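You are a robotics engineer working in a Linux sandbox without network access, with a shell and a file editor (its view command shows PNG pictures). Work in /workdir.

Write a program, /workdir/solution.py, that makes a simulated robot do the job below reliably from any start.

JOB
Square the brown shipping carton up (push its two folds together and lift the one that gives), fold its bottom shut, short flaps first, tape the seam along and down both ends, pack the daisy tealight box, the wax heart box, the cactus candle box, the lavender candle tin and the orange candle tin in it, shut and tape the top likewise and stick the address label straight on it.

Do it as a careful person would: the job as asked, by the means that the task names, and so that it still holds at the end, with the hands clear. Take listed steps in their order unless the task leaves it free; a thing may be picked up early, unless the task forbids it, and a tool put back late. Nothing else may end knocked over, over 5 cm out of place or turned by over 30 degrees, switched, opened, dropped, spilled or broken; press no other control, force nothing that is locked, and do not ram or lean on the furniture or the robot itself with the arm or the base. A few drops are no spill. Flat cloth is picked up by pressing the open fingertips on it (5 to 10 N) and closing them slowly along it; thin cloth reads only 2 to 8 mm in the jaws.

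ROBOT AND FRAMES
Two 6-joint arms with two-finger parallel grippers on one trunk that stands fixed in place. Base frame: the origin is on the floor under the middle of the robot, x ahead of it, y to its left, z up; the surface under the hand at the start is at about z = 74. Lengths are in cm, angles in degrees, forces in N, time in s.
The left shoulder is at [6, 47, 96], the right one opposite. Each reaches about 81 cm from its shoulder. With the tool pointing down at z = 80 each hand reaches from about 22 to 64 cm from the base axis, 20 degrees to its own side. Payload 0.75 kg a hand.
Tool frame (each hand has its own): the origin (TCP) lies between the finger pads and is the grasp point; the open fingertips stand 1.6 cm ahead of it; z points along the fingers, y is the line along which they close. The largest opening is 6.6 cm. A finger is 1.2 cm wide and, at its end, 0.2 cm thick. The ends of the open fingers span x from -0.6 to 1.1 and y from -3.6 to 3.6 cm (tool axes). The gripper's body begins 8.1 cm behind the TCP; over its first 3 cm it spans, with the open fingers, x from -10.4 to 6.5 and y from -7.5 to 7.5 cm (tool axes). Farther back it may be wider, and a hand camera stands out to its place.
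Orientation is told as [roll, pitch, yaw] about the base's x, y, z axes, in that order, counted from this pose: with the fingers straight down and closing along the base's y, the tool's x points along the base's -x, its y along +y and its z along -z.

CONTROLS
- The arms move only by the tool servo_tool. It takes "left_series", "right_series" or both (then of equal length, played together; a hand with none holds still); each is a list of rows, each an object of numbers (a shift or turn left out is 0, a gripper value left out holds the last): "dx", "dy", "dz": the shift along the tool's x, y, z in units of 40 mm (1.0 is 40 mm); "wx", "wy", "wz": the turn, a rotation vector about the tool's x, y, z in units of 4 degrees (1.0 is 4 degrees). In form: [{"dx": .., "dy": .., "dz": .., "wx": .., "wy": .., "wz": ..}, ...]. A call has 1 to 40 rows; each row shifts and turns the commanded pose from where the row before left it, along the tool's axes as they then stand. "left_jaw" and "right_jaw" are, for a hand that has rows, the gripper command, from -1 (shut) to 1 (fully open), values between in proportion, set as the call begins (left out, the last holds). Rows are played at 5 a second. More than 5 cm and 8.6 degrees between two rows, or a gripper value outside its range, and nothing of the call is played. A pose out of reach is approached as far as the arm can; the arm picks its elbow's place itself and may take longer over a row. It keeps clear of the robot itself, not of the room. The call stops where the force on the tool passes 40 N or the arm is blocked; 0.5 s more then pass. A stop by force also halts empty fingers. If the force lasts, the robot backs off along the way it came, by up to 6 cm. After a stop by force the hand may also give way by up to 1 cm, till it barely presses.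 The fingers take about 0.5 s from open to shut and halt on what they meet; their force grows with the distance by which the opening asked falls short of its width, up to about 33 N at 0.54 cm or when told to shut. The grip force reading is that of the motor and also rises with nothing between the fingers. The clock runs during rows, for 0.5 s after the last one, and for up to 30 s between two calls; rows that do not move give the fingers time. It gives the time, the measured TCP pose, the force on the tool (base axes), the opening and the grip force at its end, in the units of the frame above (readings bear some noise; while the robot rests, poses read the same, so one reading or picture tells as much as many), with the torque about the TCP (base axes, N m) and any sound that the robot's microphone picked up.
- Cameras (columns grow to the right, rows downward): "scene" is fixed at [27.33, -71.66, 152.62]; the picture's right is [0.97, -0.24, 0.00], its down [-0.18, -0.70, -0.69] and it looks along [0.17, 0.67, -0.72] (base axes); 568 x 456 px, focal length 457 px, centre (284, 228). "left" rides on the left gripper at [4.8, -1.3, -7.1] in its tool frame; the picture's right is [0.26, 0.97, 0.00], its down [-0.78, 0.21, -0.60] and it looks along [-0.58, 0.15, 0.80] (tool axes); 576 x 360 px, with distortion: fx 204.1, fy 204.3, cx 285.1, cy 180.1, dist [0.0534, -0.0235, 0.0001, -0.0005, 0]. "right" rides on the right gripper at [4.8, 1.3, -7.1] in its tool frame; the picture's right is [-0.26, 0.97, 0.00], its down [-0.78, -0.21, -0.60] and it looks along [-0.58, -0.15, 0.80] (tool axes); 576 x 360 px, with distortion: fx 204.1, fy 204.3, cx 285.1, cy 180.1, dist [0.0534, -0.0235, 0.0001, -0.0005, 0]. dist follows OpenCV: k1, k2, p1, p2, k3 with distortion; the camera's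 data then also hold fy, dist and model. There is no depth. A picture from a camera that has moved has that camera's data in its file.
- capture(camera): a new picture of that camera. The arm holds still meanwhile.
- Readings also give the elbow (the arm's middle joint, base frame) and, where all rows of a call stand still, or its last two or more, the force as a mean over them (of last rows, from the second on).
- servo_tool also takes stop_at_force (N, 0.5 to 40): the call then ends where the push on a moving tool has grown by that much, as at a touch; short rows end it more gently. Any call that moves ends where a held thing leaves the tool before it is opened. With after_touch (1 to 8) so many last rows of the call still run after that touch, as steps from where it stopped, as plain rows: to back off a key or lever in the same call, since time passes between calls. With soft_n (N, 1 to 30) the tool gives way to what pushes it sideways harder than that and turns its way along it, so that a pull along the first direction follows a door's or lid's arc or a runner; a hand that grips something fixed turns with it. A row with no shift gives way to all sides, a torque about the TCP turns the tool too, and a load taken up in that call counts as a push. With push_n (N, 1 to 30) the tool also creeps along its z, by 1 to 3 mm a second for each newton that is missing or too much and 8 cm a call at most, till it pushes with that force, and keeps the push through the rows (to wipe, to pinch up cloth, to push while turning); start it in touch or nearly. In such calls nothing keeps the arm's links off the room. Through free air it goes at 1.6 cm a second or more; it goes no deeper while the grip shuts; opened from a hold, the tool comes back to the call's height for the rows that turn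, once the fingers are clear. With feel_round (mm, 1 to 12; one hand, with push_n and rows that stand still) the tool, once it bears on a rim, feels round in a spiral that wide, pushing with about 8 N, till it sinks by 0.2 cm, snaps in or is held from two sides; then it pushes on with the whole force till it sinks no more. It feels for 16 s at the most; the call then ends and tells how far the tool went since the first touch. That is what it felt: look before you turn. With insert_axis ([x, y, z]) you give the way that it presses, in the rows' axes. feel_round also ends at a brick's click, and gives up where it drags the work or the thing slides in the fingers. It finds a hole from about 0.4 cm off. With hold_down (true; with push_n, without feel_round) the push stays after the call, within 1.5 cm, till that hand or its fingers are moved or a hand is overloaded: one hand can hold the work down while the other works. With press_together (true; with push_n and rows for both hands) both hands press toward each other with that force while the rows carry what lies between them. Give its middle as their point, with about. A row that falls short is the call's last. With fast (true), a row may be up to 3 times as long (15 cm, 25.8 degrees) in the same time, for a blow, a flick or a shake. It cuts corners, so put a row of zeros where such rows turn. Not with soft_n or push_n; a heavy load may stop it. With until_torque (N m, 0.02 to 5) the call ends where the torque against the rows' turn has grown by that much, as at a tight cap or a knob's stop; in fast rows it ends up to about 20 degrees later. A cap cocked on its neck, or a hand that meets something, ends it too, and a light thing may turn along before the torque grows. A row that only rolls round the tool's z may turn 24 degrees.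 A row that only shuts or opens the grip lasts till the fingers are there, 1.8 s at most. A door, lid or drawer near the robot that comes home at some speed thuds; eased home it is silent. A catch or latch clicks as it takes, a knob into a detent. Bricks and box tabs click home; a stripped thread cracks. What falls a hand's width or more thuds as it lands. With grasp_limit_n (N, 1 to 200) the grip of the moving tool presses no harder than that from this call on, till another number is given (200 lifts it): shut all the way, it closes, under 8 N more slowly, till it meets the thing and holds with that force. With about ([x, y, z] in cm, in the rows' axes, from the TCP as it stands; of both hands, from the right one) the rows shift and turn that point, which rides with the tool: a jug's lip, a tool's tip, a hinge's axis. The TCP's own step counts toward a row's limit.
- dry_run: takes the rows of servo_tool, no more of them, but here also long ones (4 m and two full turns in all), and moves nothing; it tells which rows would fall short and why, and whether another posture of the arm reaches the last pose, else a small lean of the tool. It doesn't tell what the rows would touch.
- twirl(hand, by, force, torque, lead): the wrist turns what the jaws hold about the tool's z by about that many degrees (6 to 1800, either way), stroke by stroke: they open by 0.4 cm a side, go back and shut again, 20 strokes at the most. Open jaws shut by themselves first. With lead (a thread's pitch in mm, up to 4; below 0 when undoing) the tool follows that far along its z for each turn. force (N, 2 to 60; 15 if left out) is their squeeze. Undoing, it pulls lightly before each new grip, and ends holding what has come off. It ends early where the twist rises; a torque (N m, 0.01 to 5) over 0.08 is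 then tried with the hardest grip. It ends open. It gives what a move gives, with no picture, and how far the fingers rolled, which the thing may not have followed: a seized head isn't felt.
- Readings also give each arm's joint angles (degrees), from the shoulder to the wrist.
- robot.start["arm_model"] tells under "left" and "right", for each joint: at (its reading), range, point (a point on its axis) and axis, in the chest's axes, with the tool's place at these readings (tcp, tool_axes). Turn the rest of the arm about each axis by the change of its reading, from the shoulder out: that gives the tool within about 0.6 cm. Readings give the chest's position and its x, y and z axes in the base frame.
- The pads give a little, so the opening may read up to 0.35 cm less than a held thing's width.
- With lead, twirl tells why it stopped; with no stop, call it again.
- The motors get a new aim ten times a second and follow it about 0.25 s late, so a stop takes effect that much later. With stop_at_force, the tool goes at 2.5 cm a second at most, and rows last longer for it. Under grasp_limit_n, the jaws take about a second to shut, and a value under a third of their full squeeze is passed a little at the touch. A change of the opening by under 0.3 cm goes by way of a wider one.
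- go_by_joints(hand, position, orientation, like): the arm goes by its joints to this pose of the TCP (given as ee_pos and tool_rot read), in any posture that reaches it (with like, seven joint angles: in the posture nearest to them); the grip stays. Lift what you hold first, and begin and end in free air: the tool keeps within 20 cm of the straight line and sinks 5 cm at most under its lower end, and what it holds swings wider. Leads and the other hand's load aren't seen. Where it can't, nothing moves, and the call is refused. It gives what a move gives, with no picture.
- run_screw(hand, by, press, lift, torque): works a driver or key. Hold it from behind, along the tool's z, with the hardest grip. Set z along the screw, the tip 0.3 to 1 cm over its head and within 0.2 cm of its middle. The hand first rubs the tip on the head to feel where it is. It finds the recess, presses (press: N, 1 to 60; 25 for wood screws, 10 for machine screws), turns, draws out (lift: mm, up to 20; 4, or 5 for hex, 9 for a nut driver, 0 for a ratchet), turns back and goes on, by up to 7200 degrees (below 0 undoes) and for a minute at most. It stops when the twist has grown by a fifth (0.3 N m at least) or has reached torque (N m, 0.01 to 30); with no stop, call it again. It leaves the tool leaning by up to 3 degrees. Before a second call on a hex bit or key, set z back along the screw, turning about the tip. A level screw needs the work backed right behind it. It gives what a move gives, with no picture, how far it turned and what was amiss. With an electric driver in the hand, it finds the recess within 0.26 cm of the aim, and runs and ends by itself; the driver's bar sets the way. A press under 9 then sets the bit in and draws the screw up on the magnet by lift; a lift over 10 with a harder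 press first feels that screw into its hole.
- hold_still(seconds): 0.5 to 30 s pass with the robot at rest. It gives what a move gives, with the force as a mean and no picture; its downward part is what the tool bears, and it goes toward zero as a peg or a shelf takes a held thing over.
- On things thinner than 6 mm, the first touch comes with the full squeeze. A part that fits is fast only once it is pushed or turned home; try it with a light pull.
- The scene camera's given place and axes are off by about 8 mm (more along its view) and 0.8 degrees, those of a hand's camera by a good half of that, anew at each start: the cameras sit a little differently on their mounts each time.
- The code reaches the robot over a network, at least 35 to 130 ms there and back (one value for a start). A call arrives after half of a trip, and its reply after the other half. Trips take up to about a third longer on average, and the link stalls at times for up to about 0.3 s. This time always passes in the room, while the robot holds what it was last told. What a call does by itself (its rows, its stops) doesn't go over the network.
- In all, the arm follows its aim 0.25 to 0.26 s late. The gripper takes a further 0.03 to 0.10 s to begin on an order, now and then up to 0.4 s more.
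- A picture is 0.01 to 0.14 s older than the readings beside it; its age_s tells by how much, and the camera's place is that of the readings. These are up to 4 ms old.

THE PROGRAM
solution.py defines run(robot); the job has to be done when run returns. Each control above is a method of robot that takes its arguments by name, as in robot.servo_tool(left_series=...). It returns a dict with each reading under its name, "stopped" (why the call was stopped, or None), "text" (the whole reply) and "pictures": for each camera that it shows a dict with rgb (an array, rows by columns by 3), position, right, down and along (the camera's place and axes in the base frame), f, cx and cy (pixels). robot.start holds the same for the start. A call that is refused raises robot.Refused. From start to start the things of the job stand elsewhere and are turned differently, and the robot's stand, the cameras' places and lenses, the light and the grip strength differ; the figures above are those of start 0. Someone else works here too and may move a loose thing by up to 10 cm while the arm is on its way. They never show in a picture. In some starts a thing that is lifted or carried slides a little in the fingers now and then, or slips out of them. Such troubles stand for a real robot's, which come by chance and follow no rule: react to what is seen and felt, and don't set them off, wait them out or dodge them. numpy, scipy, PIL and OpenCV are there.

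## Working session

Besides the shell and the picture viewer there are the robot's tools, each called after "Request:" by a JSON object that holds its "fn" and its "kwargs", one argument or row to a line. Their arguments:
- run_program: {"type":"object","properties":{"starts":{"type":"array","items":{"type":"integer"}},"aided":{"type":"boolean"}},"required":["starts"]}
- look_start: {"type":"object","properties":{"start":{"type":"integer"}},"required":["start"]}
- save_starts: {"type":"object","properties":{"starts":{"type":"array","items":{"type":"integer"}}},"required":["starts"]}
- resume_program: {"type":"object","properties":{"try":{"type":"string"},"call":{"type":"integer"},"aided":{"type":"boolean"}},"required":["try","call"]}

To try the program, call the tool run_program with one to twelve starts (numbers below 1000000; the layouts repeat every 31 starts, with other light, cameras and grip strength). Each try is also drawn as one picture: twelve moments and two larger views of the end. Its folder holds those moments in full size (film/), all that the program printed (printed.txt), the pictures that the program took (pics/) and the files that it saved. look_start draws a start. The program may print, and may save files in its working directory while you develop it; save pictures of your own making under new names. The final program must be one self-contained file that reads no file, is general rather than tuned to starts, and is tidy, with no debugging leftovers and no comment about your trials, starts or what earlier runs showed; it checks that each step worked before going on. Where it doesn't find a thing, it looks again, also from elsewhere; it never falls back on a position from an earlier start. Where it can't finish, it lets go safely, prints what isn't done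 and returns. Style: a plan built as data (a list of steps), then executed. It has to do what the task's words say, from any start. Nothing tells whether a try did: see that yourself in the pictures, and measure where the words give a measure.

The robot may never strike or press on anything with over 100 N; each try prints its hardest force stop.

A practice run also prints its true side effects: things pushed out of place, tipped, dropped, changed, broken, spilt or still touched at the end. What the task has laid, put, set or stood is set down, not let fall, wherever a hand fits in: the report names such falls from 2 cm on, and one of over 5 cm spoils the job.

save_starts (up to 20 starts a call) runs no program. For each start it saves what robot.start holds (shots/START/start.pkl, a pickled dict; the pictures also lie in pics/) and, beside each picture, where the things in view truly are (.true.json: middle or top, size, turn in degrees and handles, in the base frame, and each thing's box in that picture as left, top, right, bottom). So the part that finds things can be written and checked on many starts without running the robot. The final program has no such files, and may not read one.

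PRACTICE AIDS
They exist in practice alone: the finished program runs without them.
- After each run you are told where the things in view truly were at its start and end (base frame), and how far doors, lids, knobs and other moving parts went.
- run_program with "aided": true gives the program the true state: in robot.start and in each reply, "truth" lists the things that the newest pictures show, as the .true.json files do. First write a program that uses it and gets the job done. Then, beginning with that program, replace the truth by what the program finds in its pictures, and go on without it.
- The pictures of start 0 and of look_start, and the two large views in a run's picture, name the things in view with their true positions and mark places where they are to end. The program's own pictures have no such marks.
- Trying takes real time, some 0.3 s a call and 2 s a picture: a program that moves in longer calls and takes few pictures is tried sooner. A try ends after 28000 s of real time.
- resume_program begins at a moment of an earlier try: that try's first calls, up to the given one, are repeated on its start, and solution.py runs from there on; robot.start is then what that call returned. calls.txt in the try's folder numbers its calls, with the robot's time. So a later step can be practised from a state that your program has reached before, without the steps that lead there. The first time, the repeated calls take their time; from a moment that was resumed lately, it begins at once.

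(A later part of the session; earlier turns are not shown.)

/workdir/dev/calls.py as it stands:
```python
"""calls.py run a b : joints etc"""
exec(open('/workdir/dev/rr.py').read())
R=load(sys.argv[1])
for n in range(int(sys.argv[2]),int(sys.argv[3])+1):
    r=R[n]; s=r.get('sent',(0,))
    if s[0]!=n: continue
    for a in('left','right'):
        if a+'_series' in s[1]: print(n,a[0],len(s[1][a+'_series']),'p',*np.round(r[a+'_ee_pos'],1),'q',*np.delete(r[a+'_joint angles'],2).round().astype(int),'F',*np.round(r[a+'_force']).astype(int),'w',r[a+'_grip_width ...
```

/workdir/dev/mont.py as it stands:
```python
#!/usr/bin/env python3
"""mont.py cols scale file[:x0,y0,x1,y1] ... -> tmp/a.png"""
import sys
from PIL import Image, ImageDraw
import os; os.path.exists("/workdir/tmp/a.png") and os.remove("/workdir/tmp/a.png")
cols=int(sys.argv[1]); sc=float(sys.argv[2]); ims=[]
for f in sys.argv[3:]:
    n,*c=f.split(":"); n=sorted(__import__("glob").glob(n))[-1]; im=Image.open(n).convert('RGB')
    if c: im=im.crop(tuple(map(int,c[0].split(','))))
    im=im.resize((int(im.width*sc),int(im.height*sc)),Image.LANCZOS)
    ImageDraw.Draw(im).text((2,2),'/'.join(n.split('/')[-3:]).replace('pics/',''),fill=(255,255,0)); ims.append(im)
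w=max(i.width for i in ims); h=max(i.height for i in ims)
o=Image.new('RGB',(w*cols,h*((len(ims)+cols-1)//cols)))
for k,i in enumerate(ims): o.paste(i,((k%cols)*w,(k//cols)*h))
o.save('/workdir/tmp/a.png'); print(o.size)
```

```bash
cd /workdir && cat src/e_vision.py
```

```text
# ---------------------------------------------------------------------------------------------------------------------
# Seeing
# ---------------------------------------------------------------------------------------------------------------------

class Eye:
    """A camera, with what has been learned about how it sits on its mount and about its colour cast."""

    def __init__(self, name, arm=None):
        self.name, self.arm = name, arm
        self.mount_error = Pose()
        self.casts = []


class View:
    """One picture, white-balanced on its brightest parts."""

    def __init__(self, eye, picture, reading):
        self.eye = eye
        self.focal = vec(picture["f"], picture.get("fy", picture["f"]))
        self.centre = vec(picture["cx"], picture["cy"]) - 0.5
        self.distortion = picture.get("dist", (0, 0))[:2]
        self.mount = Pose(picture["position"], axes_along(vec(*picture["along"]), vec(*picture["down"])))
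        if eye.arm:
            self.joints = np.delete(reading[f"{eye.name}_joint angles"], 2)
            self.mount = Arm(eye.name).pose_at(self.joints).inverse() @ self.mount
        rgb = cv2.GaussianBlur(np.float32(picture["rgb"]), (0, 0), 0.7)
        some = rgb[::4, ::4].reshape(-1, 3)
        ranked = some[np.argsort(some.min(1))]
        white = np.median(ranked[int(0.86 * len(some)):int(0.96 * len(some))], 0) + 1
        eye.casts.append(white / white.mean())
        rgb /= np.median(eye.casts, 0) * max(white.mean(), 150)
        self.hue, self.saturation, self.value = cv2.split(cv2.cvtColor(rgb, cv2.COLOR_RGB2HSV))
        dark = np.float32(self.value < 0.48)
        blueness = cv2.blur((rgb[..., 2] - rgb[..., 0]) * dark, (7, 7)) / (cv2.blur(self.value * dark, (7, 7)) + 0.02)
        self.bluish = cv2.dilate(np.uint8(blueness > 0.06), np.ones((5, 5)))
        dull = np.uint8(dark * (cv2.blur(self.saturation * self.value, (3, 3)) < 0.04) * (1 - self.bluish))
        self.hidden = cv2.dilate(cv2.morphologyEx(dull, cv2.MORPH_OPEN, np.ones((4, 4))), np.ones((5, 5)))
        self.painted, self.screens = {}, []

    def past(self, screens):
        """The same view, taking what lies behind some blocks as hidden."""
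        view = copy.copy(self)
        view.screens = screens
        return view

    def in_sight(self, points):
        eye = self.pose.p
        return ~np.any([block.pierced(eye, points, 0.98) for block in self.screens], 0)

    @property
    def pose(self):
        arm = self.eye.arm
        carrier = arm.pose_at(self.joints + arm.zero_error) if arm else Pose()
        return carrier @ self.mount @ self.eye.mount_error

    def project(self, points):
        seen = self.pose.local(points)
        flat = seen[..., :2] / np.maximum(seen[..., 2:], 0.01)
        squared = np.minimum((flat ** 2).sum(-1, keepdims=True), 3.2)
        return self.centre + self.focal * flat * (1 + self.distortion[0] * squared + self.distortion[1] * squared ** 2)

    def share_of(self, paint):
        if paint not in self.painted:
            self.painted[paint] = cv2.GaussianBlur(np.float32(paint(self)), (0, 0), 0.8)
        return self.painted[paint]

    def votes(self, paint, points):
        """1 where points show in a colour, -1 where they do not, 0 where they are hidden or out of the picture."""
        share = self.share_of(paint)
        ballot = np.where(self.hidden & (share < 0.5), 0, 2 * share - 1)
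        return sample(ballot, self.project(points), order=0) * self.in_sight(points)


def sample(image, pixels, order=1, outside=0):
    return map_coordinates(image, [pixels[..., 1], pixels[..., 0]], order=order, cval=outside)


def core_of(blocks):
    """A few points spread through the inside of blocks."""
    return np.concatenate([block.pose(lattice(*((-0.8, 0, 0.8) if half > 1.7 else (0,) for half in block.half))
                                      * block.half) for block in blocks])


def search(views, parts, spots, yaws):
    """The pose, out of all spots and yaws, at which the parts of a thing show best in their colours."""
    promise = sum(view.votes(parts[0][1], spots) for view in views)
    spots = spots[(promise > 0) | (np.arange(len(spots)) == promise.argmax())]
    scores = np.zeros((len(yaws), len(spots)))
    for blocks, paint in parts:
        points = core_of(blocks)
        for view in views:
            for score, yaw in zip(scores, yaws):
                score += view.votes(paint, spots[:, None] + points @ turn(Z, yaw).T).mean(1)
    yaw, spot = np.unravel_index(scores.argmax(), scores.shape)
    return level(*spots[spot], yaws[yaw])


@functools.lru_cache(maxsize=None)
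def edge_marks(half):
    """Points along the edges of a block, and the directions of these edges."""
    points, directions = [], []
    for axis in np.flatnonzero(np.array(half) > 0.5):
        count = int(np.clip(3 * half[axis], 2, 14))
        ticks = [np.linspace(-1, 1, 2 * count + 1)[1::2] if other == axis else SIDES for other in range(3)]
        points.append(lattice(*ticks) * half)
        directions.append(np.tile(np.eye(3)[axis], (4 * count, 1)))
    return np.concatenate(points), np.concatenate(directions)


def marks_on(blocks):
    return np.concatenate([block.pose(edge_marks(block.half)[0]) for block in blocks])


class Outline:
    """The marks on the outline of some blocks in a view, each matched with the nearby edge of their colour."""

    def __init__(self, view, blocks, paint, reach):
        self.view, camera = view, view.pose
        points = marks_on(blocks)
        directions = np.concatenate([edge_marks(block.half)[1] @ block.pose.R.T for block in blocks])
        across = unit(np.cross(directions, points - camera.p))
        probes = points + vec(-0.6, -0.03, 0.03, 0.6)[:, None, None] * across
        covered = np.any([block.pierced(camera.p, probes) for block in blocks], 0)
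        outward = 1.0 * (covered[1] & ~covered[2:].any(0)) - (covered[2] & ~covered[:2].any(0))
        pixels = view.project(points)
        index = np.flatnonzero((outward != 0) & (sample(view.hidden, pixels, 0, 1) == 0) & view.in_sight(points))
        points, pixels = points[index], pixels[index]
        normals = unit((view.project(points + 0.01 * directions[index]) - pixels)[:, ::-1] * (1, -1))
        scales = ((view.project(points + 0.01 * (outward[:, None] * across)[index]) - pixels) * normals).sum(1) * 100
        normals, scales = normals * np.sign(scales)[:, None], np.abs(scales)
        steps = np.linspace(-1, 1, 41) * np.maximum(reach * scales, 3)[:, None]
        line = pixels[:, None] + steps[..., None] * normals[:, None]
        blur = (np.maximum(steps[:, -1] / 12, 1.8)[:, None] * normals)[:, None]
        drop = sample(view.share_of(paint), line - blur) - sample(view.share_of(paint), line + blur)
        drop *= sample(view.hidden, line + blur, 0, 1) == 0
        best = (drop * (1 - 0.4 * np.abs(np.linspace(-1, 1, 41)))).argmax(1)
        peak = np.maximum(drop - 0.3, 0) * (np.abs(steps - steps[np.arange(len(best)), best, None])
                                            <= np.maximum(steps[:, -1:] / 8, 3))
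        found = peak.max(1, initial=0) > 0.1
        edges = (line * peak[..., None]).sum(1)[found] / peak.sum(1)[found, None]
        self.expected = len(index)
        self.index, self.edges, self.gauge = index[found], edges, (normals / scales[:, None])[found]

    def misfit(self, marks):
        return ((self.view.project(marks[self.index]) - self.edges) * self.gauge).sum(1)


def refine(views, model, spread, reaches=(2, 1.2, 0.7, 0.5)):
    """Fit outlines to the pictures. model(x) gives painted parts; x is thought to lie within about spread of zero.

    Returns x, its remaining uncertainty, and the share of the visible outline that was found where it should be.
    """
    x, spread = np.zeros(len(spread)), vec(*spread)
    for reach in reaches:
        outlines = [[Outline(view, blocks, paint, reach) for view in views] for blocks, paint in model(x * spread)]

        def misfit(guess):
            marks = [marks_on(blocks) for blocks, _ in model(guess * spread)]
            return np.concatenate([outline.misfit(points) for part, points in zip(outlines, marks) for outline in part])

        errors = misfit(x)
        slopes = np.array([(misfit(x + 0.01 * nudge) - errors) * 100 for nudge in np.eye(len(x))]).T
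        step = np.zeros(len(x))
        for tolerance in reach * vec(1, 0.6, 0.4, 0.3, 0.3):
            weighted = slopes.T / (1 + ((errors + slopes @ step) / tolerance) ** 2) ** 2 / 0.3 ** 2
            certainty = weighted @ slopes + np.eye(len(x))
            step = -np.linalg.solve(certainty, weighted @ errors + x)
        x = x + step
    matched = (np.abs(misfit(x)) < 0.35).sum() / max(sum(outline.expected for part in outlines for outline in part), 12)
    return x * spread, np.sqrt(np.diag(np.linalg.inv(certainty))) * spread, matched


def nudged(pose, x):
    """A pose shifted on the table by x[0] and x[1] and turned by x[2]."""
    return Pose(pose.p + (x[0], x[1], 0), turn(Z, x[2]) @ pose.R)


def around(point, span, step=1.2):
    ticks = np.arange(-span, span + 0.01, step)
    return point + lattice(ticks, ticks, (0,))


def fit_thing(views, thing, rough):
    """The exact pose of a thing, if it stands near a rough one, or else None."""
    def model(x):
        return [(placed(blocks, nudged(rough, x)), paint) for blocks, paint in thing.parts]

    x, doubt, matched = refine(views, model, (2, 2, 15 * (len(thing.yaws) > 1)))
    pose = nudged(rough, x)
    votes = [np.array([view.votes(paint, pose(core_of(blocks))) for view in views]) for blocks, paint in thing.parts]
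    shown = np.mean([(part > 0).any(0).sum() / max(part.any(0).sum(), 0.6 * part.shape[1]) for part in votes])
    log('   find', thing.name[:6], pose.p[:2].round(1), round(pose.yaw), doubt, round(matched, 2), round(shown, 2))
    return pose if matched > 0.45 and doubt[:2].max() < 0.35 and shown > 0.7 else None


def find_thing(views, thing, spots):
    """The pose of a thing that stands near one of the spots, or None."""
    return fit_thing(views, thing, search(views, thing.parts, spots, thing.yaws))


def fit_carton(views, carton, span):
    """How well a carton shows within a span of where it is expected, and its place, skew and flaps there."""
    pose = carton.pose
    if span:
        parts = [(carton.at(Pose(R=pose.R)).blocks(), CARD_BROWN)]
        pose = search(views, parts, around(pose.p, span, 1.5), range(-30, 31, 6)) @ Pose(R=pose.R)
    loose = max(carton.upper + carton.lower) < 60

    def shaped(x):
        return carton.at(nudged(pose, x), skew=carton.skew + x[3], upper=tuple(carton.upper + x[4:])).resting()

    flaps = [carton.standing * (2 if angle > 85 else 5) for angle in carton.upper]
    x, doubt, matched = refine(views, lambda x: [(shaped(x).blocks(), CARD_BROWN)],
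                               (2, 2, 6, 10 * (loose and carton.skew < 85), *flaps), (3, 2, 1.2, 0.7, 0.5))
    log('   carton', span, shaped(x).pose.p[:2].round(1), round(shaped(x).pose.yaw), round(shaped(x).skew), np.round(shaped(x).upper), doubt[:2].max().round(2), round(matched, 2))
    return matched * (doubt[:2].max() < 0.3 and doubt[2] < 1.5), shaped(x)


def other_shapes(carton):
    """How else the empty carton may have come to lie or stand."""
    if max(carton.upper + carton.lower) > 20:
        return [carton.rolled(90)] if carton.taped and carton.lower == STRAIGHT else []
    heading = level(*carton.pose.p, carton.pose.yaw)
    return [Carton(heading @ Pose(R=turn(X, roll)), skew).resting()
            for roll, skews in ((-90, (88, 72, 50, 25, 0)), (0, (22, 0))) for skew in skews]


def find_carton(views, carton):
    """The carton as the views show it, or None. Another place than the expected one has to fit clearly better."""
    fits = [fit_carton(views, carton, 0)]
    if fits[0][0] < 0.7:
        fits += [fit_carton(views, shape, 15) for shape in (carton, *other_shapes(carton))]
    matched, found = max(fits, key=lambda fit: fit[0] - 0.15 * (np.linalg.norm(fit[1].pose.p - carton.pose.p) > 2))
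    return found if matched > 0.55 else None


def find_table_edge(views, axis, inward, along):
    """Of the ticks that run inward on an axis, the one at which the bright table top begins, all along the edge."""
    points = inward[:, None, None] * axis + along[:, None] * (X + Y - axis) + TABLE * Z
    rise = np.diff([sample(view.share_of(paper), view.project(points), outside=np.nan) for view in views], axis=1)
    return inward[np.convolve(np.nansum(np.maximum(rise, 0), (0, 2)), np.ones(3), "same").argmax()]


def find_front_edge(view):
    return find_table_edge([view], X, np.arange(12, 42, 0.25), np.arange(-45, 20, 1.5))


def calibrate(eyes, views, carton):
    """Fit the errors of cameras and arms so that all views agree on the carton; returns it and the share matched."""
    panels = carton.at(Pose(R=carton.pose.R)).blocks()
    scene_mount, hand_mount = [0.8, 0.8, 1.2] + [0.8] * 3, [0.45] * 3 + [0.4] * 3
    spread, joints, base = [3, 3, 5], [0.8, 0.5, 0.5, 3, 3, 3], [0.8, 0.8, 0.3]
    for eye in eyes:
        spread += hand_mount + joints + base if eye.arm else scene_mount

    def model(x):
        rest = x[3:]
        for eye in eyes:
            eye.mount_error, rest = Pose(rest[:3], from_rotvec(rest[3:6])), rest[6:]
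            if eye.arm:
                eye.arm.zero_error, eye.arm.base_error, rest = rest[:6], rest[6:9], rest[9:]
        return [(placed(panels, nudged(Pose(carton.pose.p), x)), CARD_BROWN)]

    x, _, matched = refine(views, model, spread, (4, 3, 2, 1.2, 0.7, 0.5))
    return carton.at(nudged(carton.pose, x)), matched
```

```bash
cd /workdir && cat src/d_things.py
```

```text
# ---------------------------------------------------------------------------------------------------------------------
# The things of the job
# ---------------------------------------------------------------------------------------------------------------------

CARD, FLAP = 0.35, 8.5
HALF_LENGTH, HALF_WIDTH = 12.0, 8.5  # inside the carton
SHORT_HINGE, LONG_HINGE = 4.7, 5.05  # half the heights of the walls
END, TOP = HALF_LENGTH + CARD, LONG_HINGE + CARD / 2
FLOOR = 0.65  # the height of the carton's floor above the table
STRAIGHT, CLOSED = (0, 0, 0, 0), (90, 90, 90, 90)
SET = 0.6  # creases spring back to this share of the farthest that they have been bent
TABLE_TOP = Block(Pose((0, 0, TABLE - 50)), (200, 200, 50))
PLATFORM = Block(Pose((0, 0, 70)), (20, 70, 13.3))
PEDESTALS = [Balls(lattice((6,), (47 * side,), (88, 98)), vec(10, 8)) for side in SIDES]  # on which the arms stand


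@dataclass(frozen=True)
class Tint:
    """A colour: its hues, and the saturations at which it begins, is full and ends.

    Like all paints, it gives for each pixel of a view how much of that pixel it covers.
    """
    hues: tuple
    faintest: float
    full: float
    deepest: float = 1.1

    def __call__(self, view):
        fits = (((view.hue - self.hues[0]) % 360 < self.hues[1] - self.hues[0])
                & (view.saturation < self.deepest) & (view.value > 0.2))
        return fits * np.clip((view.saturation - self.faintest) / (self.full - self.faintest), 0, 1)


@dataclass(frozen=True)
class Filled:
    """A paint together with the print and labels that it surrounds."""
    paint: object

    def __call__(self, view):
        share = np.float32(self.paint(view))
        patches = np.uint8(cv2.GaussianBlur(share, (0, 0), 0.8) > 0.55)
        groups = cv2.connectedComponents(cv2.dilate(patches, np.ones((9, 9))))[1][patches > 0]
        pixels = np.int32(np.argwhere(patches)[:, ::-1])
        for group in np.flatnonzero(np.bincount(groups) > 20):
            cv2.fillConvexPoly(share, cv2.convexHull(pixels[groups == group]), 1)
        return share


def slate(view):
    return view.bluish * np.clip((0.7 - view.value) / 0.3, 0, 1) * (view.saturation < 0.3)


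def paper(view):
    share = np.clip((view.value - 0.45) / 0.4, 0, 1) * np.clip((0.3 - view.saturation) / 0.2, 0, 1)
    return cv2.morphologyEx(share, cv2.MORPH_CLOSE, np.ones((5, 5)))


def orange(view):
    """Deeper than the card's brown and, in shade, redder than card and tape; or paled by glare close to that."""
    deep = np.float32(Tint((15, 38), 0.47, 0.55)(view) * ((view.value > 0.9) | (view.hue < 20.5 + 10 * view.value)))
    glare = (view.value > 0.85) & (cv2.dilate(deep, np.ones((25, 25))) > 0.9)
    return np.maximum(deep, glare * Tint((15, 30.5), 0.1, 0.2)(view))


CARD_BROWN = Tint((28.5, 42), 0.12, 0.31, 0.58)
GUN_RED = Tint((-14, 14), 0.19, 0.5)


def cuboid(length, width, height, middle=(0, 0, 0)):
    return [Block(Pose(middle), (length / 2, width / 2, height / 2))]


def drum(radius, height, middle=(0, 0, 0)):
    half = (radius * cos(7), radius * sin(15), height / 2)
    return [Block(level(*middle, yaw), half) for yaw in range(0, 180, 30)]


@dataclass(eq=False)
class Thing:
    """A rigid thing: its painted parts and its bulk in its own frame, the yaws it may have, and where it is."""
    name: str
    parts: list
    bulk: list
    height: float
    yaws: range
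    pose: Pose = None

    def blocks(self):
        return placed(self.bulk, self.pose) if self.pose else []


def box(name, size, paint):
    yaws = range(0, 90 if size[0] == size[1] else 180, 15)
    return Thing(name, [(cuboid(*size), Filled(paint))], cuboid(*size), size[2] / 2, yaws)


def tin(name, paint):
    parts = [(drum(2.5, 3.8), Filled(paint)), (drum(2.45, 0.1, (0, 0, 1.85)), Filled(paint))]
    return Thing(name, parts, drum(2.7, 3.8), 1.9, range(1))


def goods():
    return [box("daisy tealight box", (9, 4.6, 2.4), Tint((43, 66), 0.12, 0.33)),
            box("wax heart box", (7.5, 5, 2.6), Tint((-48, -14), 0.08, 0.22)),
            box("cactus candle box", (5.2, 5.2, 4), Tint((95, 150), 0.09, 0.26)),
            tin("lavender candle tin", Tint((248, 290), 0.1, 0.27)),
            tin("orange candle tin", orange)]


def tape_gun():
    """Lying, with x along the handle toward the head and the origin in the middle of the handle."""
    parts = [(cuboid(12.5, 1.8, 3.1, (0.6, 0, 0.2)), GUN_RED), (drum(3.55, 0.2, (13.05, 2.7, 2.75)), GUN_RED)]
    bulk = cuboid(14, 2.2, 4, (1, 0, 0)) + cuboid(11, 11, 5.8, (13.2, 2.55, 0)) + cuboid(8, 5, 5.8, (21, -2.2, 0))
    return Thing("tape gun", parts, bulk, 2.9, range(0, 360, 6))


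def address_label():
    return Thing("address label", [(cuboid(11.4, 7.6, 0.02), paper)], cuboid(11.4, 7.6, 0.1), 0, range(0, 180, 6))


def label_feeder():
    """With the origin in the middle of the label, whose end at -x stands free."""
    body, under_label = cuboid(10.7, 11.8, 7.4, (3, 0, -3.8)), cuboid(11.4, 7.6, 7.6, (0, 0, -3.75))
    return Thing("label feeder", [(body, Filled(slate)), *address_label().parts], body + under_label, 7.5,
                 range(-60, 61, 10))


@dataclass(eq=False)
class Carton:
    """The carton. Its x runs along the long walls, and its z along the tube toward the end that is being worked on.

    Flaps are listed in the order of their walls: +x, -x, +y, -y. Their angles count inward from straight.
    """
    pose: Pose
    skew: float = 0.0
    upper: tuple = STRAIGHT
    lower: tuple = STRAIGHT
    taped: bool = False

    @property
    def standing(self):
        return self.pose.R[2, 2] > 0.5

    @property
    def flat(self):
        return self.skew > 80

    def wall(self, index):
        """The frame of a wall, with x outward and z along the tube."""
        side = SIDES[index % 2]
        if index < 2:
            inner = level(side * HALF_LENGTH, 0, 0, 90 - 90 * side - self.skew)
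        else:
            inner = level(side * HALF_WIDTH * sin(self.skew), side * HALF_WIDTH * cos(self.skew), 0, 90 * side)
        return self.pose @ Pose(inner(CARD / 2, 0, 0), inner.R)

    def flap(self, index, end=1):
        """The frame of a flap, at the middle of its crease, with x outward and z toward its free edge."""
        hinge = Pose((0, 0, end * (SHORT_HINGE if index < 2 else LONG_HINGE)), turn(X, 90 - 90 * end))
        return self.wall(index) @ hinge @ Pose(R=turn(Y, -(self.upper if end > 0 else self.lower)[index]))

    def blocks(self):
        widths, heights = (8.5, 8.5, 12, 12), (SHORT_HINGE, SHORT_HINGE, LONG_HINGE, LONG_HINGE)
        walls = [Block(self.wall(i), (CARD / 2, widths[i], heights[i])) for i in range(4)]
        return walls + [Block(self.flap(i, end) @ Pose((0, 0, FLAP / 2)), (CARD / 2, widths[i] - CARD, FLAP / 2))
                        for end in SIDES for i in range(4)]

    def surrounds(self, points):
        return self.standing & (np.abs(self.pose.local(points))[..., :2] < (HALF_LENGTH, HALF_WIDTH)).all(-1)

    def at(self, pose, **changes):
        return replace(self, pose=pose, **changes)

    def rolled(self, angle):
        """The carton, with only its upper end shut, lying in the same place on another side."""
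        middle = Pose((0, 0, -FLAP / 2))
        return self.at(self.pose @ middle @ Pose(R=turn(X, angle)) @ middle.inverse()).resting()

    def released(self):
        """The same carton once no hand holds its long flaps down."""
        return self if self.taped else replace(self, upper=(*self.upper[:2], *np.minimum(self.upper[2:], SET * 90)))

    def bottom(self):
        return min(panel.pose.p[2] - np.abs(panel.pose.R[2]) @ panel.half for panel in self.blocks())

    def resting(self, gap=0.0):
        """The same carton raised or lowered so that it is a gap above the table."""
        return self.at(self.pose.shifted((TABLE + gap - self.bottom()) * Z))
```

```bash
cd /workdir && python3 dev/mont.py 3 1 runs/100_start143/c496_r.png runs/100_start143/c503_s.png runs/100_start143/c510_l.png runs/100_start143/c511_r.png runs/100_start143/c514_r.png runs/100_start143/c517_r.png; python3 dev/calls.py 100_start143 488 508 | cut -c1-220
```

```text
(1728, 912)
488 r 1 p 34.2 6.1 80.1 q 62 52 58 0 57 1 F -10 -17 0 w 6.57
490 r 6 p 34.7 5.9 77.1 q 62 55 58 -1 54 1 F -2 -2 3 w 6.57
491 r 3 p 34.7 5.9 77.1 q 62 55 58 -1 54 1 F 0 0 6 w 5.19
492 r 6 p 34.8 6.0 84.7 q 62 49 55 -1 62 1 F -1 -2 -6 w 5.19
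493 r 29 p 39.2 -21.1 91.1 q 36 22 89 3 76 -159 F 2 2 4 w 5.19
497 r 4 p 39.4 -21.2 84.8 q 36 27 94 3 66 -160 F 3 3 3 w 5.19
498 r 4 p 38.5 -17.9 83.2 q 40 31 91 4 65 -156 F -9 -8 1 w 5.19
499 r 3 p 38.4 -18.1 81.4 q 40 32 92 4 62 -156 F 2 2 3 w 5.19
500 r 3 p 39.0 -19.2 81.6 q 39 31 93 3 62 -158 F 10 9 -4 w 5.19
501 r 3 p 38.9 -19.4 79.8 q 39 33 94 3 59 -158 F 1 2 6 w 5.19
502 r 3 p 38.9 -19.4 78.5 q 39 35 94 3 58 -158 F 1 3 4 w 5.19
504 r 3 p 38.8 -19.4 78.5 q 39 35 94 3 58 -158 F 0 -1 1 w 6.2
505 r 11 p 39.6 -21.3 93.8 q 36 20 86 2 80 -159 F -2 -2 -7 w 6.2
506 l 25 p 23.5 -11.5 99.4 q 81 41 45 -23 75 87 F -2 22 -5 w 6.6
507 r 9 p 45.4 -27.6 105.3 q 24 14 72 6 91 -157 F -2 0 -7 w 6.2
508 r 2 p 45.4 -27.6 105.4 q 24 14 72 6 91 -157 F 2 1 -3 w 6.59
```

View /workdir/tmp/a.png

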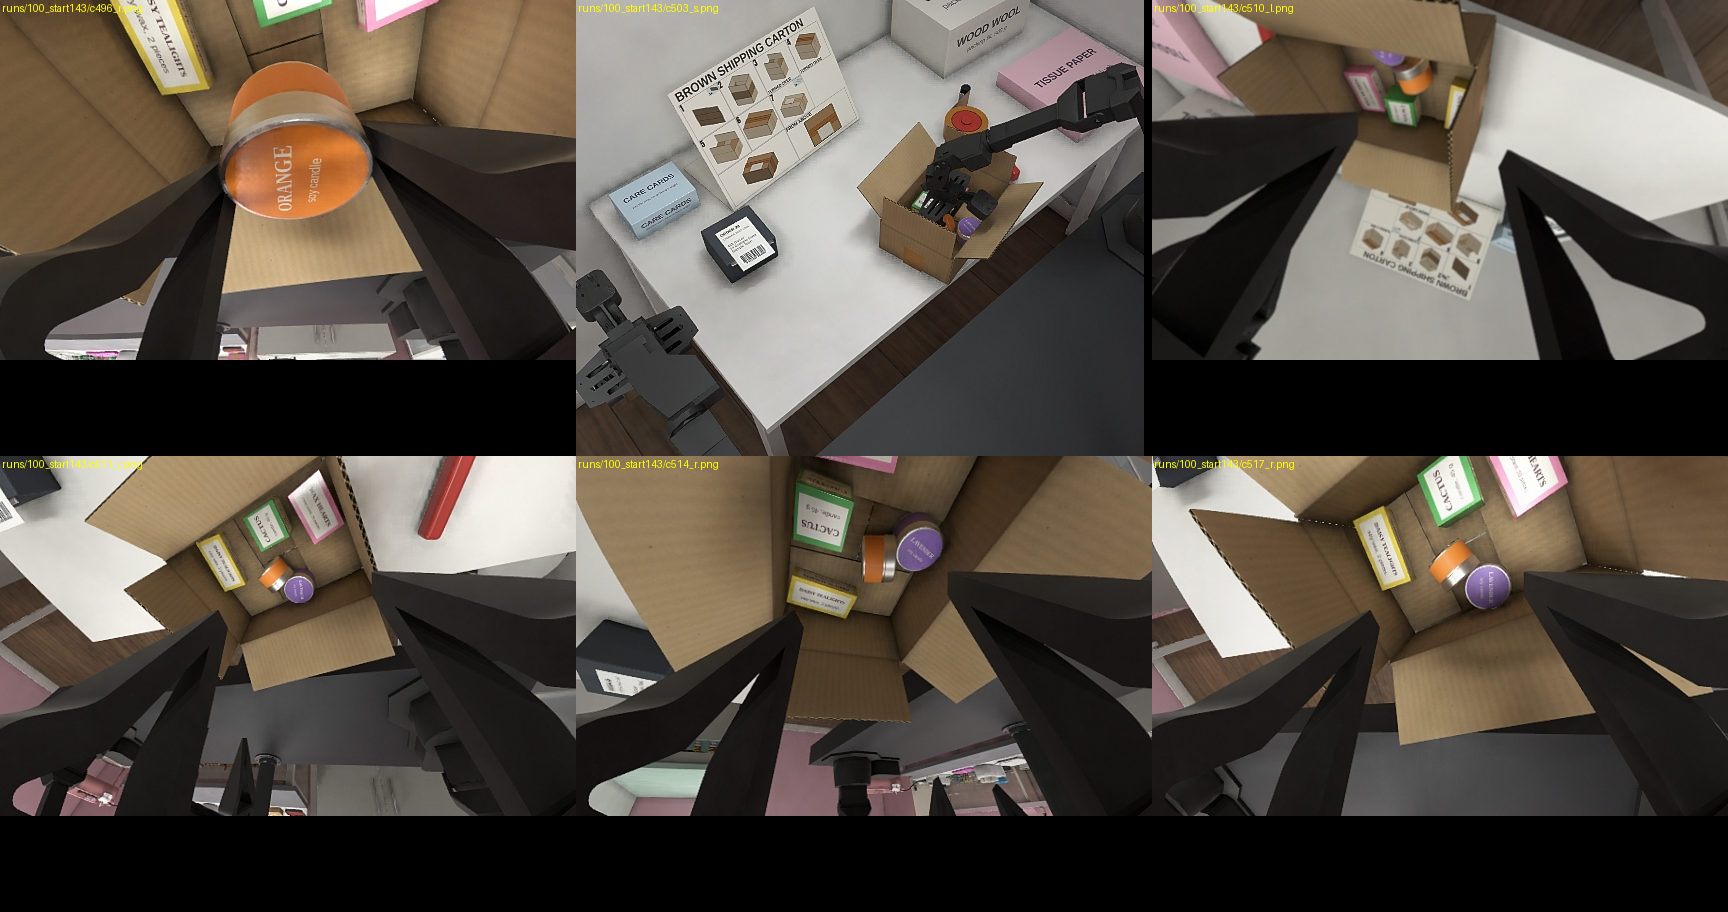

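```bash
cd /workdir && ls runs/100_start143 | grep -vE '^c[0-9]+_' | head -20; cat src/h_tape.py
```

```text
calls.txt
film
film.png
log.txt
pics
printed.txt
rec.pkl
solution.py
st034.pkl
st046.pkl
st058.pkl
st077.pkl
st096.pkl
st113.pkl
st124.pkl
st143.pkl
st186.pkl
st192.pkl
st202.pkl
st246.pkl
# ---------------------------------------------------------------------------------------------------------------------
# Taping
# ---------------------------------------------------------------------------------------------------------------------

ROLLER, ROLLER_RADIUS = vec(23.55, -3.35, 0), 1.1
GUN_WEIGHT, GUN_MIDDLE = 2.8, vec(11.5, 1.5, 0)
GUN_BALLS = np.array([(x, 0, 0, 1.7) for x in (-4.5, -2, 0.5, 3, 5.5)]
                     + [(13.2 + 3 * cos(angle), 2.55 + 3 * sin(angle), 0, 3.2) for angle in range(0, 360, 45)]
                     + [(x, y, 1.6 * side, 1.4) for side in SIDES for x, y in (ROLLER[:2], (21.5, -1.8), (19, -1.5))])
GUN_HANG = Pose((4.7, -0.1, -0.95), axes_along(vec(sin(51), 0, -cos(51)), -Y))  # sunk until its handle meets the hand
GRIP_STIFFNESS = 0.7  # N m per degree

GUN_CANT = 3.5  # sideways, so that the push on the roller keeps the handle against the hand
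GUN_DRIFT = (-0.6, -1.5, -1.9)  # how far beside the seam the roller is aimed for that: first end, top, second end

# The tape's way. For each point: x and z on the carton, the way that the surface faces there, the gun's lean, and the
# forces that press the roller on and pull it along.
BEFORE_THE_FIRST_END = (-END - 2.5, 2.2, -90, -55)
ON_THE_FIRST_END = (-END, 0.4, -90, -58, 4, 0)
UP_THE_FIRST_END = [(-END, 2.2, -90, -63, 5, 2), (-END, 3.7, -90, -63, 5, 2)]
ROUND_THE_FIRST_END = [(-END, 4.2, -90, -60, 3.5, 2), (-END - 0.4, 5, -90, -56, 0, 2),
                       (-END - 0.2, 7.4, -90, -48, 0, 2), (-11, TOP + 1.2, 0, -32, 0, 2.5)]
ON_THE_SEAM = (-11.3, TOP, 0, -22, 8, 2)
ALONG_THE_SEAM = [(x, TOP, 0, -15, 9, 0.7) for x in (-8.6, -5.3, -2, 1.2, 4.4, 7.6, 10.6)]
ROUND_THE_SECOND_END = [(11.2, TOP, 0, 0, 6, 0.7), (11.6, TOP, 0, 30, 3, 0.7), (END + 0.3, TOP, 45, 44, 0, 1),
                        (END + 0.4, 4, 90, 57, 0, 0), (END + 0.3, 2.6, 90, 66, 0, 0)]
ON_THE_SECOND_END = (END, 2.6, 90, 66, 5, 0)
DOWN_THE_SECOND_END = (END, 1.6, 90, 65, 6.5, 0.7)
FARTHEST_POINTS = (*UP_THE_FIRST_END, ON_THE_SECOND_END, DOWN_THE_SECOND_END)
CUTTING_LEANS = (-40, -48, -52, -56, -60)

# Where the tape does not take: how much harder to press, how far to the side and, on the first end, how much higher.
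SECOND_TRIES = ((1.5, 0, 0.4), (2, -1.3, 0.4), (2, 1.3, 0.4), (3, -0.7, 1.6), (4, 0.7, 1.6))


def roller_at(carton, grip, x, z, facing, lean, push=0.0, pull=0.0):
    """The waypoint at which the gun's roller bears on the carton."""
    outward, onward = carton.R @ turn(Y, facing)[:, 2], carton.R @ turn(Y, facing)[:, 0]
    axes = carton.R @ turn(Y, lean) @ turn(X, -GUN_CANT) @ np.c_[-Z, -X, Y]
    gun = Pose(carton(x, np.interp(facing, (-90, 0, 90), GUN_DRIFT), z) + ROLLER_RADIUS * outward - axes @ ROLLER, axes)
    tool, force = gun @ grip, pull * onward - push * outward
    moment = np.cross(gun(ROLLER) - tool.p, force) / 100
    return Press(Pose(tool.p, turn(axes[:, 2], moment @ axes[:, 2] / GRIP_STIFFNESS) @ tool.R), force + GUN_WEIGHT * Z,
                 moment + np.cross(gun(GUN_MIDDLE) - tool.p, GUN_WEIGHT * Z) / 100)


def way_to_handle(gun, tilt, swing):
    """Tool poses from above the lying gun down to its handle. Going up, they tilt so that the gun stays about level."""
    return [gun.pose @ Pose((4.5, 0, height - 0.7), turn(Z, swing) @ turn(Y, -tilt - 1.7 * height) @ turn(X, 180))
            for height in (10, 4, 0)]


def take_gun(job):
    body, right, gun = job.body, job.right, job.gun

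    def merit(slant):
        places, attitudes = map(np.array, zip(*((pose.p, pose.R) for pose in way_to_handle(gun, *slant))))
        ease = body.ease(right, places, attitudes, job.obstacles(gun, TABLE_TOP), 5)[0]
        return min(ease.min(), 0.8) + min(slant[0] / 50, slant[0] / 15 - 0.4) - abs(slant[1]) / 25

    slant = max(lattice(range(-10, 36, 5), range(-15, 16, 5)), key=merit)
    log('   gun tilt', slant, round(merit(slant) - slant[0] / 50 + abs(slant[1]) / 25, 1))
    hover_over(job, right, gun, way_to_handle(gun, *slant)[0], 5)
    above, near, grasp = way = way_to_handle(gun, *slant)
    body.settle(right, near)
    job.confirm(gun, right)
    body.settle(right, grasp, 0.3)
    body.set_jaws(right, 0, 0.6)
    if not 1.7 < body.width(right) < 2.7:
        body.set_jaws(right, 5)
        raise Trouble("the hand has missed the tape gun's handle")
    job.held[right] = gun
    if gun not in job.homes:
        job.homes[gun], job.gun_home = way, gun.pose
    right.load = np.c_[GUN_HANG.local(GUN_BALLS[:, :3]), GUN_BALLS[:, 3]]
    body.move(right, near, above)
    dbg(job, ('hang',), False)
    for limit in (14, 200):  # a light grip lets the gun sink until its handle rests against the hand
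        body.set_jaws(right, 0, 1, grasp_limit_n=limit)
        dbg(job, ('hang',), False)
    right.opening = body.width(right)
    body.anchor(right)


def gun_in_hand(job, views):
    """The tool's pose on the gun, as the pictures show it."""
    tool = job.body.tool(job.right)

    def grip(x):
        return GUN_HANG @ Pose(x[:3], from_rotvec(x[3:]))

    def model(x):
        return [(placed(blocks, tool @ grip(x).inverse()), paint) for blocks, paint in job.gun.parts]

    views = [view.past(job.carton.blocks()) for view in views]
    x = refine(views, model, (0.4, 0.1, 0.4, 1, 5, 1), (1.5, 1, 0.6, 0.4))[0]
    log('   in hand', x)
    if abs(x[4]) > 9:
        raise Trouble("the tape gun sits askew in the hand")
    return grip(x)


def bring_gun_up(job):
    """Bring the gun before the carton's first end; returns the tool's pose on it."""
    body, right = job.body, job.right
    body.travel(right, roller_at(job.carton.pose, GUN_HANG, *BEFORE_THE_FIRST_END).pose, job.obstacles())
    views = job.look(job.left, right)
    job.carton = find_carton(views, job.carton) or job.carton
    grip = gun_in_hand(job, views)
    if min(right.comfort_at(roller_at(job.carton.pose, grip, *point).pose) for point in FARTHEST_POINTS) < 0:
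        raise Trouble("the carton has turned too far for the tape gun to reach both its ends")
    return grip


class Strip:
    """A strip of tape that is being laid. Tape that comes off the roll is heard to rip, about every 2.6 cm."""

    def __init__(self, job, grip):
        self.job, self.grip, self.point = job, grip, BEFORE_THE_FIRST_END
        self.harder = self.aside = 0.0
        self.sounds = ""

    def guide(self, *points):
        seam = self.job.carton.pose @ Pose(self.aside * Y)
        way = [roller_at(seam, self.grip, *point) for point in points]
        self.job.body.move(self.job.right, *way, speed=3, turn_rate=15)
        self.sounds += self.job.body.heard
        dbg(self.job, ('tape', self.grip, (*points[-1], self.aside)), False)

    def roll(self, *points):
        """Tells whether tape has come off the roll on the way. It may part only at the very ends of the strip."""
        body, right, roller = self.job.body, self.job.right, self.grip.local(ROLLER)
        self.guide(*((*place, push + self.harder * (push > 3), pull) for *place, push, pull in points))
        if "snap" in body.heard and points[-1][1] > 2.5:
            raise Trouble("the tape has parted")
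        if np.linalg.norm(body.tool(right)(roller) - right.pose(roller)) > 3.2:
            raise Trouble("the tape gun has not followed the carton")
        self.point = points[-1]
        return "rip" in body.heard

    def dab(self, x, z, facing, lean, push, pull):
        """Lift the roller, which lets it swing back to the seam, and set it down again."""
        lifted = (x + 1.4 * sin(facing), z + cos(facing), facing, lean, 0, pull)
        return self.roll(lifted, (x, z, facing, lean, push, pull))

    def stick(self, point):
        """Roll to a point, and try again near it if the tape does not take. Tells whether it took."""
        if self.roll(point):
            return True
        (x, z, facing, *rest), pressed, aimed = point, self.harder, self.aside
        for harder, aside, higher in SECOND_TRIES:
            self.harder, self.aside = harder, aimed + aside
            if self.dab(x, z + higher * (facing < 0), facing, *rest):
                return True
        self.harder, self.aside = pressed, aimed
        return False

    def run(self, points):
        if not all(map(self.stick, points)):
            raise Trouble("the tape does not take on the seam")

    def cut(self):
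        """Tip the gun back until its blade parts the tape."""
        x, z, facing, *_ = self.point
        for push, lean in itertools.product((4.5, 7), CUTTING_LEANS):
            if self.sounds.endswith("snap"):
                return
            self.guide((x, z, facing, facing + lean, push + self.harder / 2, 1))

    def finish(self):
        """Cut the tape, if the gun has got to the second end, and lift the gun clear; elsewhere that tears the tape."""
        body, (x, z, facing, *_) = self.job.body, self.point
        if body.width(self.job.right) < 1:
            return
        if facing > 0:
            self.cut()
        elif x < 1 - END:
            x, facing = -END, -90
        out = x + 2 * sin(facing)
        way = [(out, z + 0.5 + 2 * cos(facing), facing, np.interp(facing, (-90, 0, 90), (-55, -15, 38))),
               (out, 9 + 7 * cos(facing), facing, 20 * sin(facing))]
        body.move(self.job.right, *(roller_at(self.job.carton.pose, self.grip, *point) for point in way))
        body.anchor(self.job.right)


def hold_beside_seam(job):
    """Shift the left hand out of the gun's way, to hold the carton down beside the seam."""
    body, left, pose = job.body, job.left, job.carton.pose
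    gun_lane = Block(pose @ Pose((10, 6, 30)), (40, 10, 24))
    spot = pose(4, -6.3, TOP)
    ease, q = body.ease(left, touching(spot + 1.5 * Z, Z, ATTITUDES), ATTITUDES, job.obstacles() + [gun_lane], SHUT)
    axes = ATTITUDES[(np.minimum(ease, 1) - np.abs(q - left.q).max(1) / 150).argmax()]
    log('   beside', ease.max().round(1), angle_between(axes, left.pose.R).round())
    body.move(left, left.pose.shifted(2.5 * Z))
    body.anchor(left)
    body.set_jaws(left, SHUT)
    body.settle(left, touch(spot + 1.5 * Z, Z, axes).pose, 0.4)
    body.move(left, touch(spot, Z, axes), touch(spot, Z, axes, 13), speed=2)


def tape_seam(job):
    """One strip of tape: up the first end, along the seam, down the second end, and cut."""
    take_gun(job)
    strip = Strip(job, bring_gun_up(job))
    try:
        job.body.settle(job.right, roller_at(job.carton.pose, strip.grip, -END - 1.5, *ON_THE_FIRST_END[1:4]).pose, 0.3)
        dbg(job, ('tape', strip.grip, 'ready'))
        if not strip.stick(ON_THE_FIRST_END):
            raise Trouble("the tape does not take on the end wall")
        for point in UP_THE_FIRST_END:
            strip.roll(point)
        strip.roll(*ROUND_THE_FIRST_END)
        strip.harder = 0
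        strip.stick(ON_THE_SEAM)
        strip.run(ALONG_THE_SEAM[:3])
        hold_beside_seam(job)
        strip.run(ALONG_THE_SEAM[3:])
        strip.roll(*ROUND_THE_SECOND_END)
        strip.harder = 0
        strip.stick(ON_THE_SECOND_END)
        if not strip.roll(DOWN_THE_SECOND_END):
            strip.dab(*DOWN_THE_SECOND_END)
        dbg(job, 'far wall')
    finally:
        strip.finish()
        job.body.move(job.left, job.left.pose.shifted(8 * Z))
        job.body.anchor(job.left)


def put_back(job, arm):
    """Set what a hand holds down where it was picked up."""
    way = job.homes[job.held[arm]]
    job.body.travel(arm, way[0], job.obstacles())
    job.body.move(arm, *way[1:], speed=4)
    release(job, arm, *way[-2::-1])


def return_gun(job):
    """Lay the gun down where it lay at first, also if it has been lost on the way."""
    for _ in range(3):
        if job.right in job.held:
            put_back(job, job.right)
        job.find(job.gun, job.look(job.right))
        astray = job.gun_home.inverse() @ job.gun.pose
        log('   astray', (astray(GUN_MIDDLE) - GUN_MIDDLE).round(1), round(astray.yaw))
        if np.linalg.norm(astray(GUN_MIDDLE) - GUN_MIDDLE) < 3.3 and abs(astray.yaw) < 24:
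            return
        take_gun(job)
    raise Trouble("the tape gun does not stay in its place")


TAPE_ENDS = [(lattice((side * END,), (0,), (3.8, 3, 2.2, 1.4)), side * X) for side in SIDES]  # points and normal
TAPE_SEAM = [(lattice(side * np.linspace(1, 11, 6), (0,), (TOP,)), Z) for side in SIDES]


def taped(views, carton, points, normal):
    """For points on the line of the seam, whether some view shows another colour there than on either side."""
    strips = carton(points[:, None] + np.outer((-1.2, 0, 1.2, -5, -4, 4, 5), Y))
    contrast = np.zeros(len(points))
    for view in views:
        if unit(carton.local(view.pose.p) - points.mean(0)) @ normal > 0.2:
            pixels = view.project(strips)
            colours = sample(view.saturation, pixels, 0) * np.exp(1j * np.radians(sample(view.hue, pixels, 0)))
            apart = np.abs(colours[:, :3].mean(1, keepdims=True) - colours[:, 3:]).min(1)
            contrast = np.maximum(contrast, apart * ~sample(view.hidden, pixels, 0, 1).any(1))
    log('   taped', contrast) if contrast.min() < 0.06 < contrast.max() * 2 else None
    return contrast > 0.04


def check_tape(job):
    """See that the tape lies along the seam and down both ends."""
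    job.carton, views = replace(job.carton, upper=CLOSED), []
    for aside in (0, 0.6, -0.6):
        views += job.survey_carton()
        pose = job.carton.pose
        for arm in job.body.arms:
            job.face(arm, pose(-arm.sign * END, 0, 3), 14, side=2 * pose.R @ vec(-arm.sign, aside, 1))
        views += job.look(*job.body.arms, scene=False)
        if all(taped(views, pose, *line).mean() > 0.7 for line in TAPE_ENDS + TAPE_SEAM):
            job.carton = replace(job.carton, taped=True)
            return
    raise Trouble("the tape does not lie all along the seam and down both ends")
```

```bash
cd /workdir && dev/sp 100_start154 134 170 | cut -c1-250 | head -50;  python3 dev/calls.py 100_start154 138 166 | cut -c1-200
```

```text
#134 straddled d=[0 0.1 0] dyaw=0 tilt 90 lW 88 rW 88 B:91,93,90,90 T:?,?,6,-4 lag [0.6 0 0] [0 0 0]
 state d=[0 0.1 0] dyaw=0 tilt 90 lW 88 rW 88 B:91,93,90,90 T:?,?,6,-4
== mark 134 t=302.4 cpu=14 next 8: tape the bottom
 gun tilt [35 0] 0.8
 find tape g [40.7 -59.1] 10 [0.1 0.06 0.41] 0.97 1.0
#141 hang [2 -0.2 -2.8] [-0 18 -1] 32.8
#142 hang [1.8 -0.1 -2.7] [1 18 0] 13.6
#143 hang [1.9 -0.2 -2.8] [0 18 -1] 32.2
 carton 0 [39.8 -17.2] 130 0 [90 90 89 90] 0.1 0.74
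 in hand [0.04 -0.01 -0.05 -0.09 -2.34 0.08]
#150 tape ready est [-14.7 -0.4 0.6] -58 true [-16.6 -10.4 1.9] -59 rips 0 d=[-0.3 0 0.2] dyaw=2
#151 tape [-12.4 0.4 -90 -58 4 0 0] est [-12.4 -0.8 1.2] -59 true [-14.1 -10.5 2.5] -60 rips 0 
#152 tape [-12.4 0.8 -90 -58 5.5 0 0] est [-12.2 -0.9 2] -60 true [-14.1 -10.9 3.3] -61 rips 0 
#153 tape [-12.4 0.8 -90 -58 6 0 -1.3] est [-11.8 -2.2 1.8] -60 true [-13.4 -11.9 2.8] -61 rips 0 
#154 tape [-12.4 0.8 -90 -58 6 0 1.3] est [-12.4 0.6 1.8] -60 true [-14.3 -9.3 2.7] -60 rips 0 
#155 tape [-12.4 2 -90 -58 7 0 -0.7] est [-11.8 -1.4 3.1] -60 true [-13.6 -11.4 4.1] -60 rips 0 
#156 tape [-12.4 2 -90 -58 8 0 0.7] est [-12.2 0.1 3] -60 true [-14.3 -10.2 3.7] -59 rips 0 
#159 !!TROUBLE the tape does not take on the end wall tape_seam d=[-0.2 0.2 0] dyaw=1 tilt 90 lW 88 rW 88 B:90,93,53,54 T:?,?,?,-0
#163 !!TROUBLE a move ended early: stopped in row 20 (right hand): the held thing left the tool; the commanded pose is now the measured one let_go/put
 carton 0 [39.4 -17.4] 130 0 [90 90 53 53] 0.05 0.75
 find tape g [66.6 -55.3] -81 [0.22 0.25 3.7] 0.28 0.5
 find tape g [70.1 -53.4] -82 [0.14 0.29 1.18] 0.24 0.42
 find tape g [67.9 -54.6] -54 [0.21 0.21 2.32] 0.13 0.33
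 find tape g [72.3 -64.6] 102 [0.08 0.08 0.44] 0.86 0.83
 find label [60.5 8.1] 0 [0.05 0.04 0.46] 0.79 1.0
 find daisy [46 20.5] 145 [0.07 0.07 1.09] 0.84 1.0
 find wax he [36.4 16.6] 93 [0.06 0.08 1.4] 0.91 1.0
 find cactus [34 7.5] -37 [0.11 0.12 3.01] 0.92 1.0
 find lavend [41.8 4.7] 0 [0.05 0.06 0] 0.91 1.0
 find orange [63.2 19.5] 0 [0.06 0.04 0] 0.83 1.0
 carton 0 [39.5 -17.4] 132 0 [90 90 53 53] 0.04 0.86
 flaps [1.5 0.9] [-37, -37, -37, -37] [0, 0, 0, 0]
 carton 0 [39.4 -17.3] 130 0 [90 90 53 52] 0.06 0.92
139 r 5 p 44.6 -59.3 75.8 q -26 27 130 109 19 42 F -7 3 5 w 4.98
140 r 3 p 44.6 -59.4 75.8 q -26 27 130 109 19 42 F -5 2 5 w 2.19
141 r 12 p 44.1 -59.4 85.3 q -32 12 138 113 32 37 F 9 -4 -10 w 2.16
142 r 5 p 44.0 -59.4 85.3 q -32 12 139 114 32 36 F 7 -4 -10 w 2.19
143 r 5 p 43.9 -59.3 85.3 q -32 12 139 113 32 37 F 6 -3 -11 w 2.16
144 r 27 p 62.9 -42.5 97.5 q -14 48 53 65 90 -37 F -19 4 -5 w 2.16
148 r 3 p 61.5 -42.9 95.1 q -15 44 67 69 84 -44 F 19 -5 -8 w 2.16
149 r 1 p 61.2 -42.8 95.5 q -15 44 68 70 84 -44 F 7 -1 -8 w 2.16
151 r 3 p 60.4 -40.7 95.7 q -13 42 71 71 84 -45 F 17 -5 -8 w 2.16
152 r 6 p 60.4 -40.6 96.3 q -13 41 71 71 84 -44 F 14 -4 -9 w 2.16
153 r 7 p 61.3 -39.2 96.1 q -12 43 68 71 84 -42 F 18 -5 -7 w 2.16
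154 r 8 p 59.4 -41.6 96.1 q -15 40 74 70 85 -46 F 19 -8 -8 w 2.16
155 r 8 p 60.6 -39.8 97.4 q -12 41 70 71 85 -42 F 19 -5 -7 w 2.16
156 r 7 p 59.7 -41.1 97.3 q -14 40 73 71 85 -44 F 19 -10 -7 w 2.16
157 r 20 p 56.4 -37.1 114.3 q -4 11 75 46 69 -40 F 1 -2 -9 w 2.16
158 l 10 p 35.4 -10.6 103.8 q 56 34 56 29 52 -36 F -1 1 -6 w 6.58
160 r 30 p 55.3 -52.2 94.8 q -21 14 114 84 40 12 F -6 2 -1 w 0.0
161 r 3 p 55.4 -52.0 94.9 q -21 14 114 84 40 12 F -5 2 0 w 6.58
162 r 1 p 55.4 -52.0 95.0 q -21 14 114 84 40 12 F -5 2 0 w 6.58
164 l 9 p 36.6 2.6 107.1 q 48 20 67 20 70 -39 F 11 -12 4 w 6.58
165 r 18 p 37.9 -18.9 114.0 q 41 5 70 1 90 132 F 2 -2 -6 w 6.58
```

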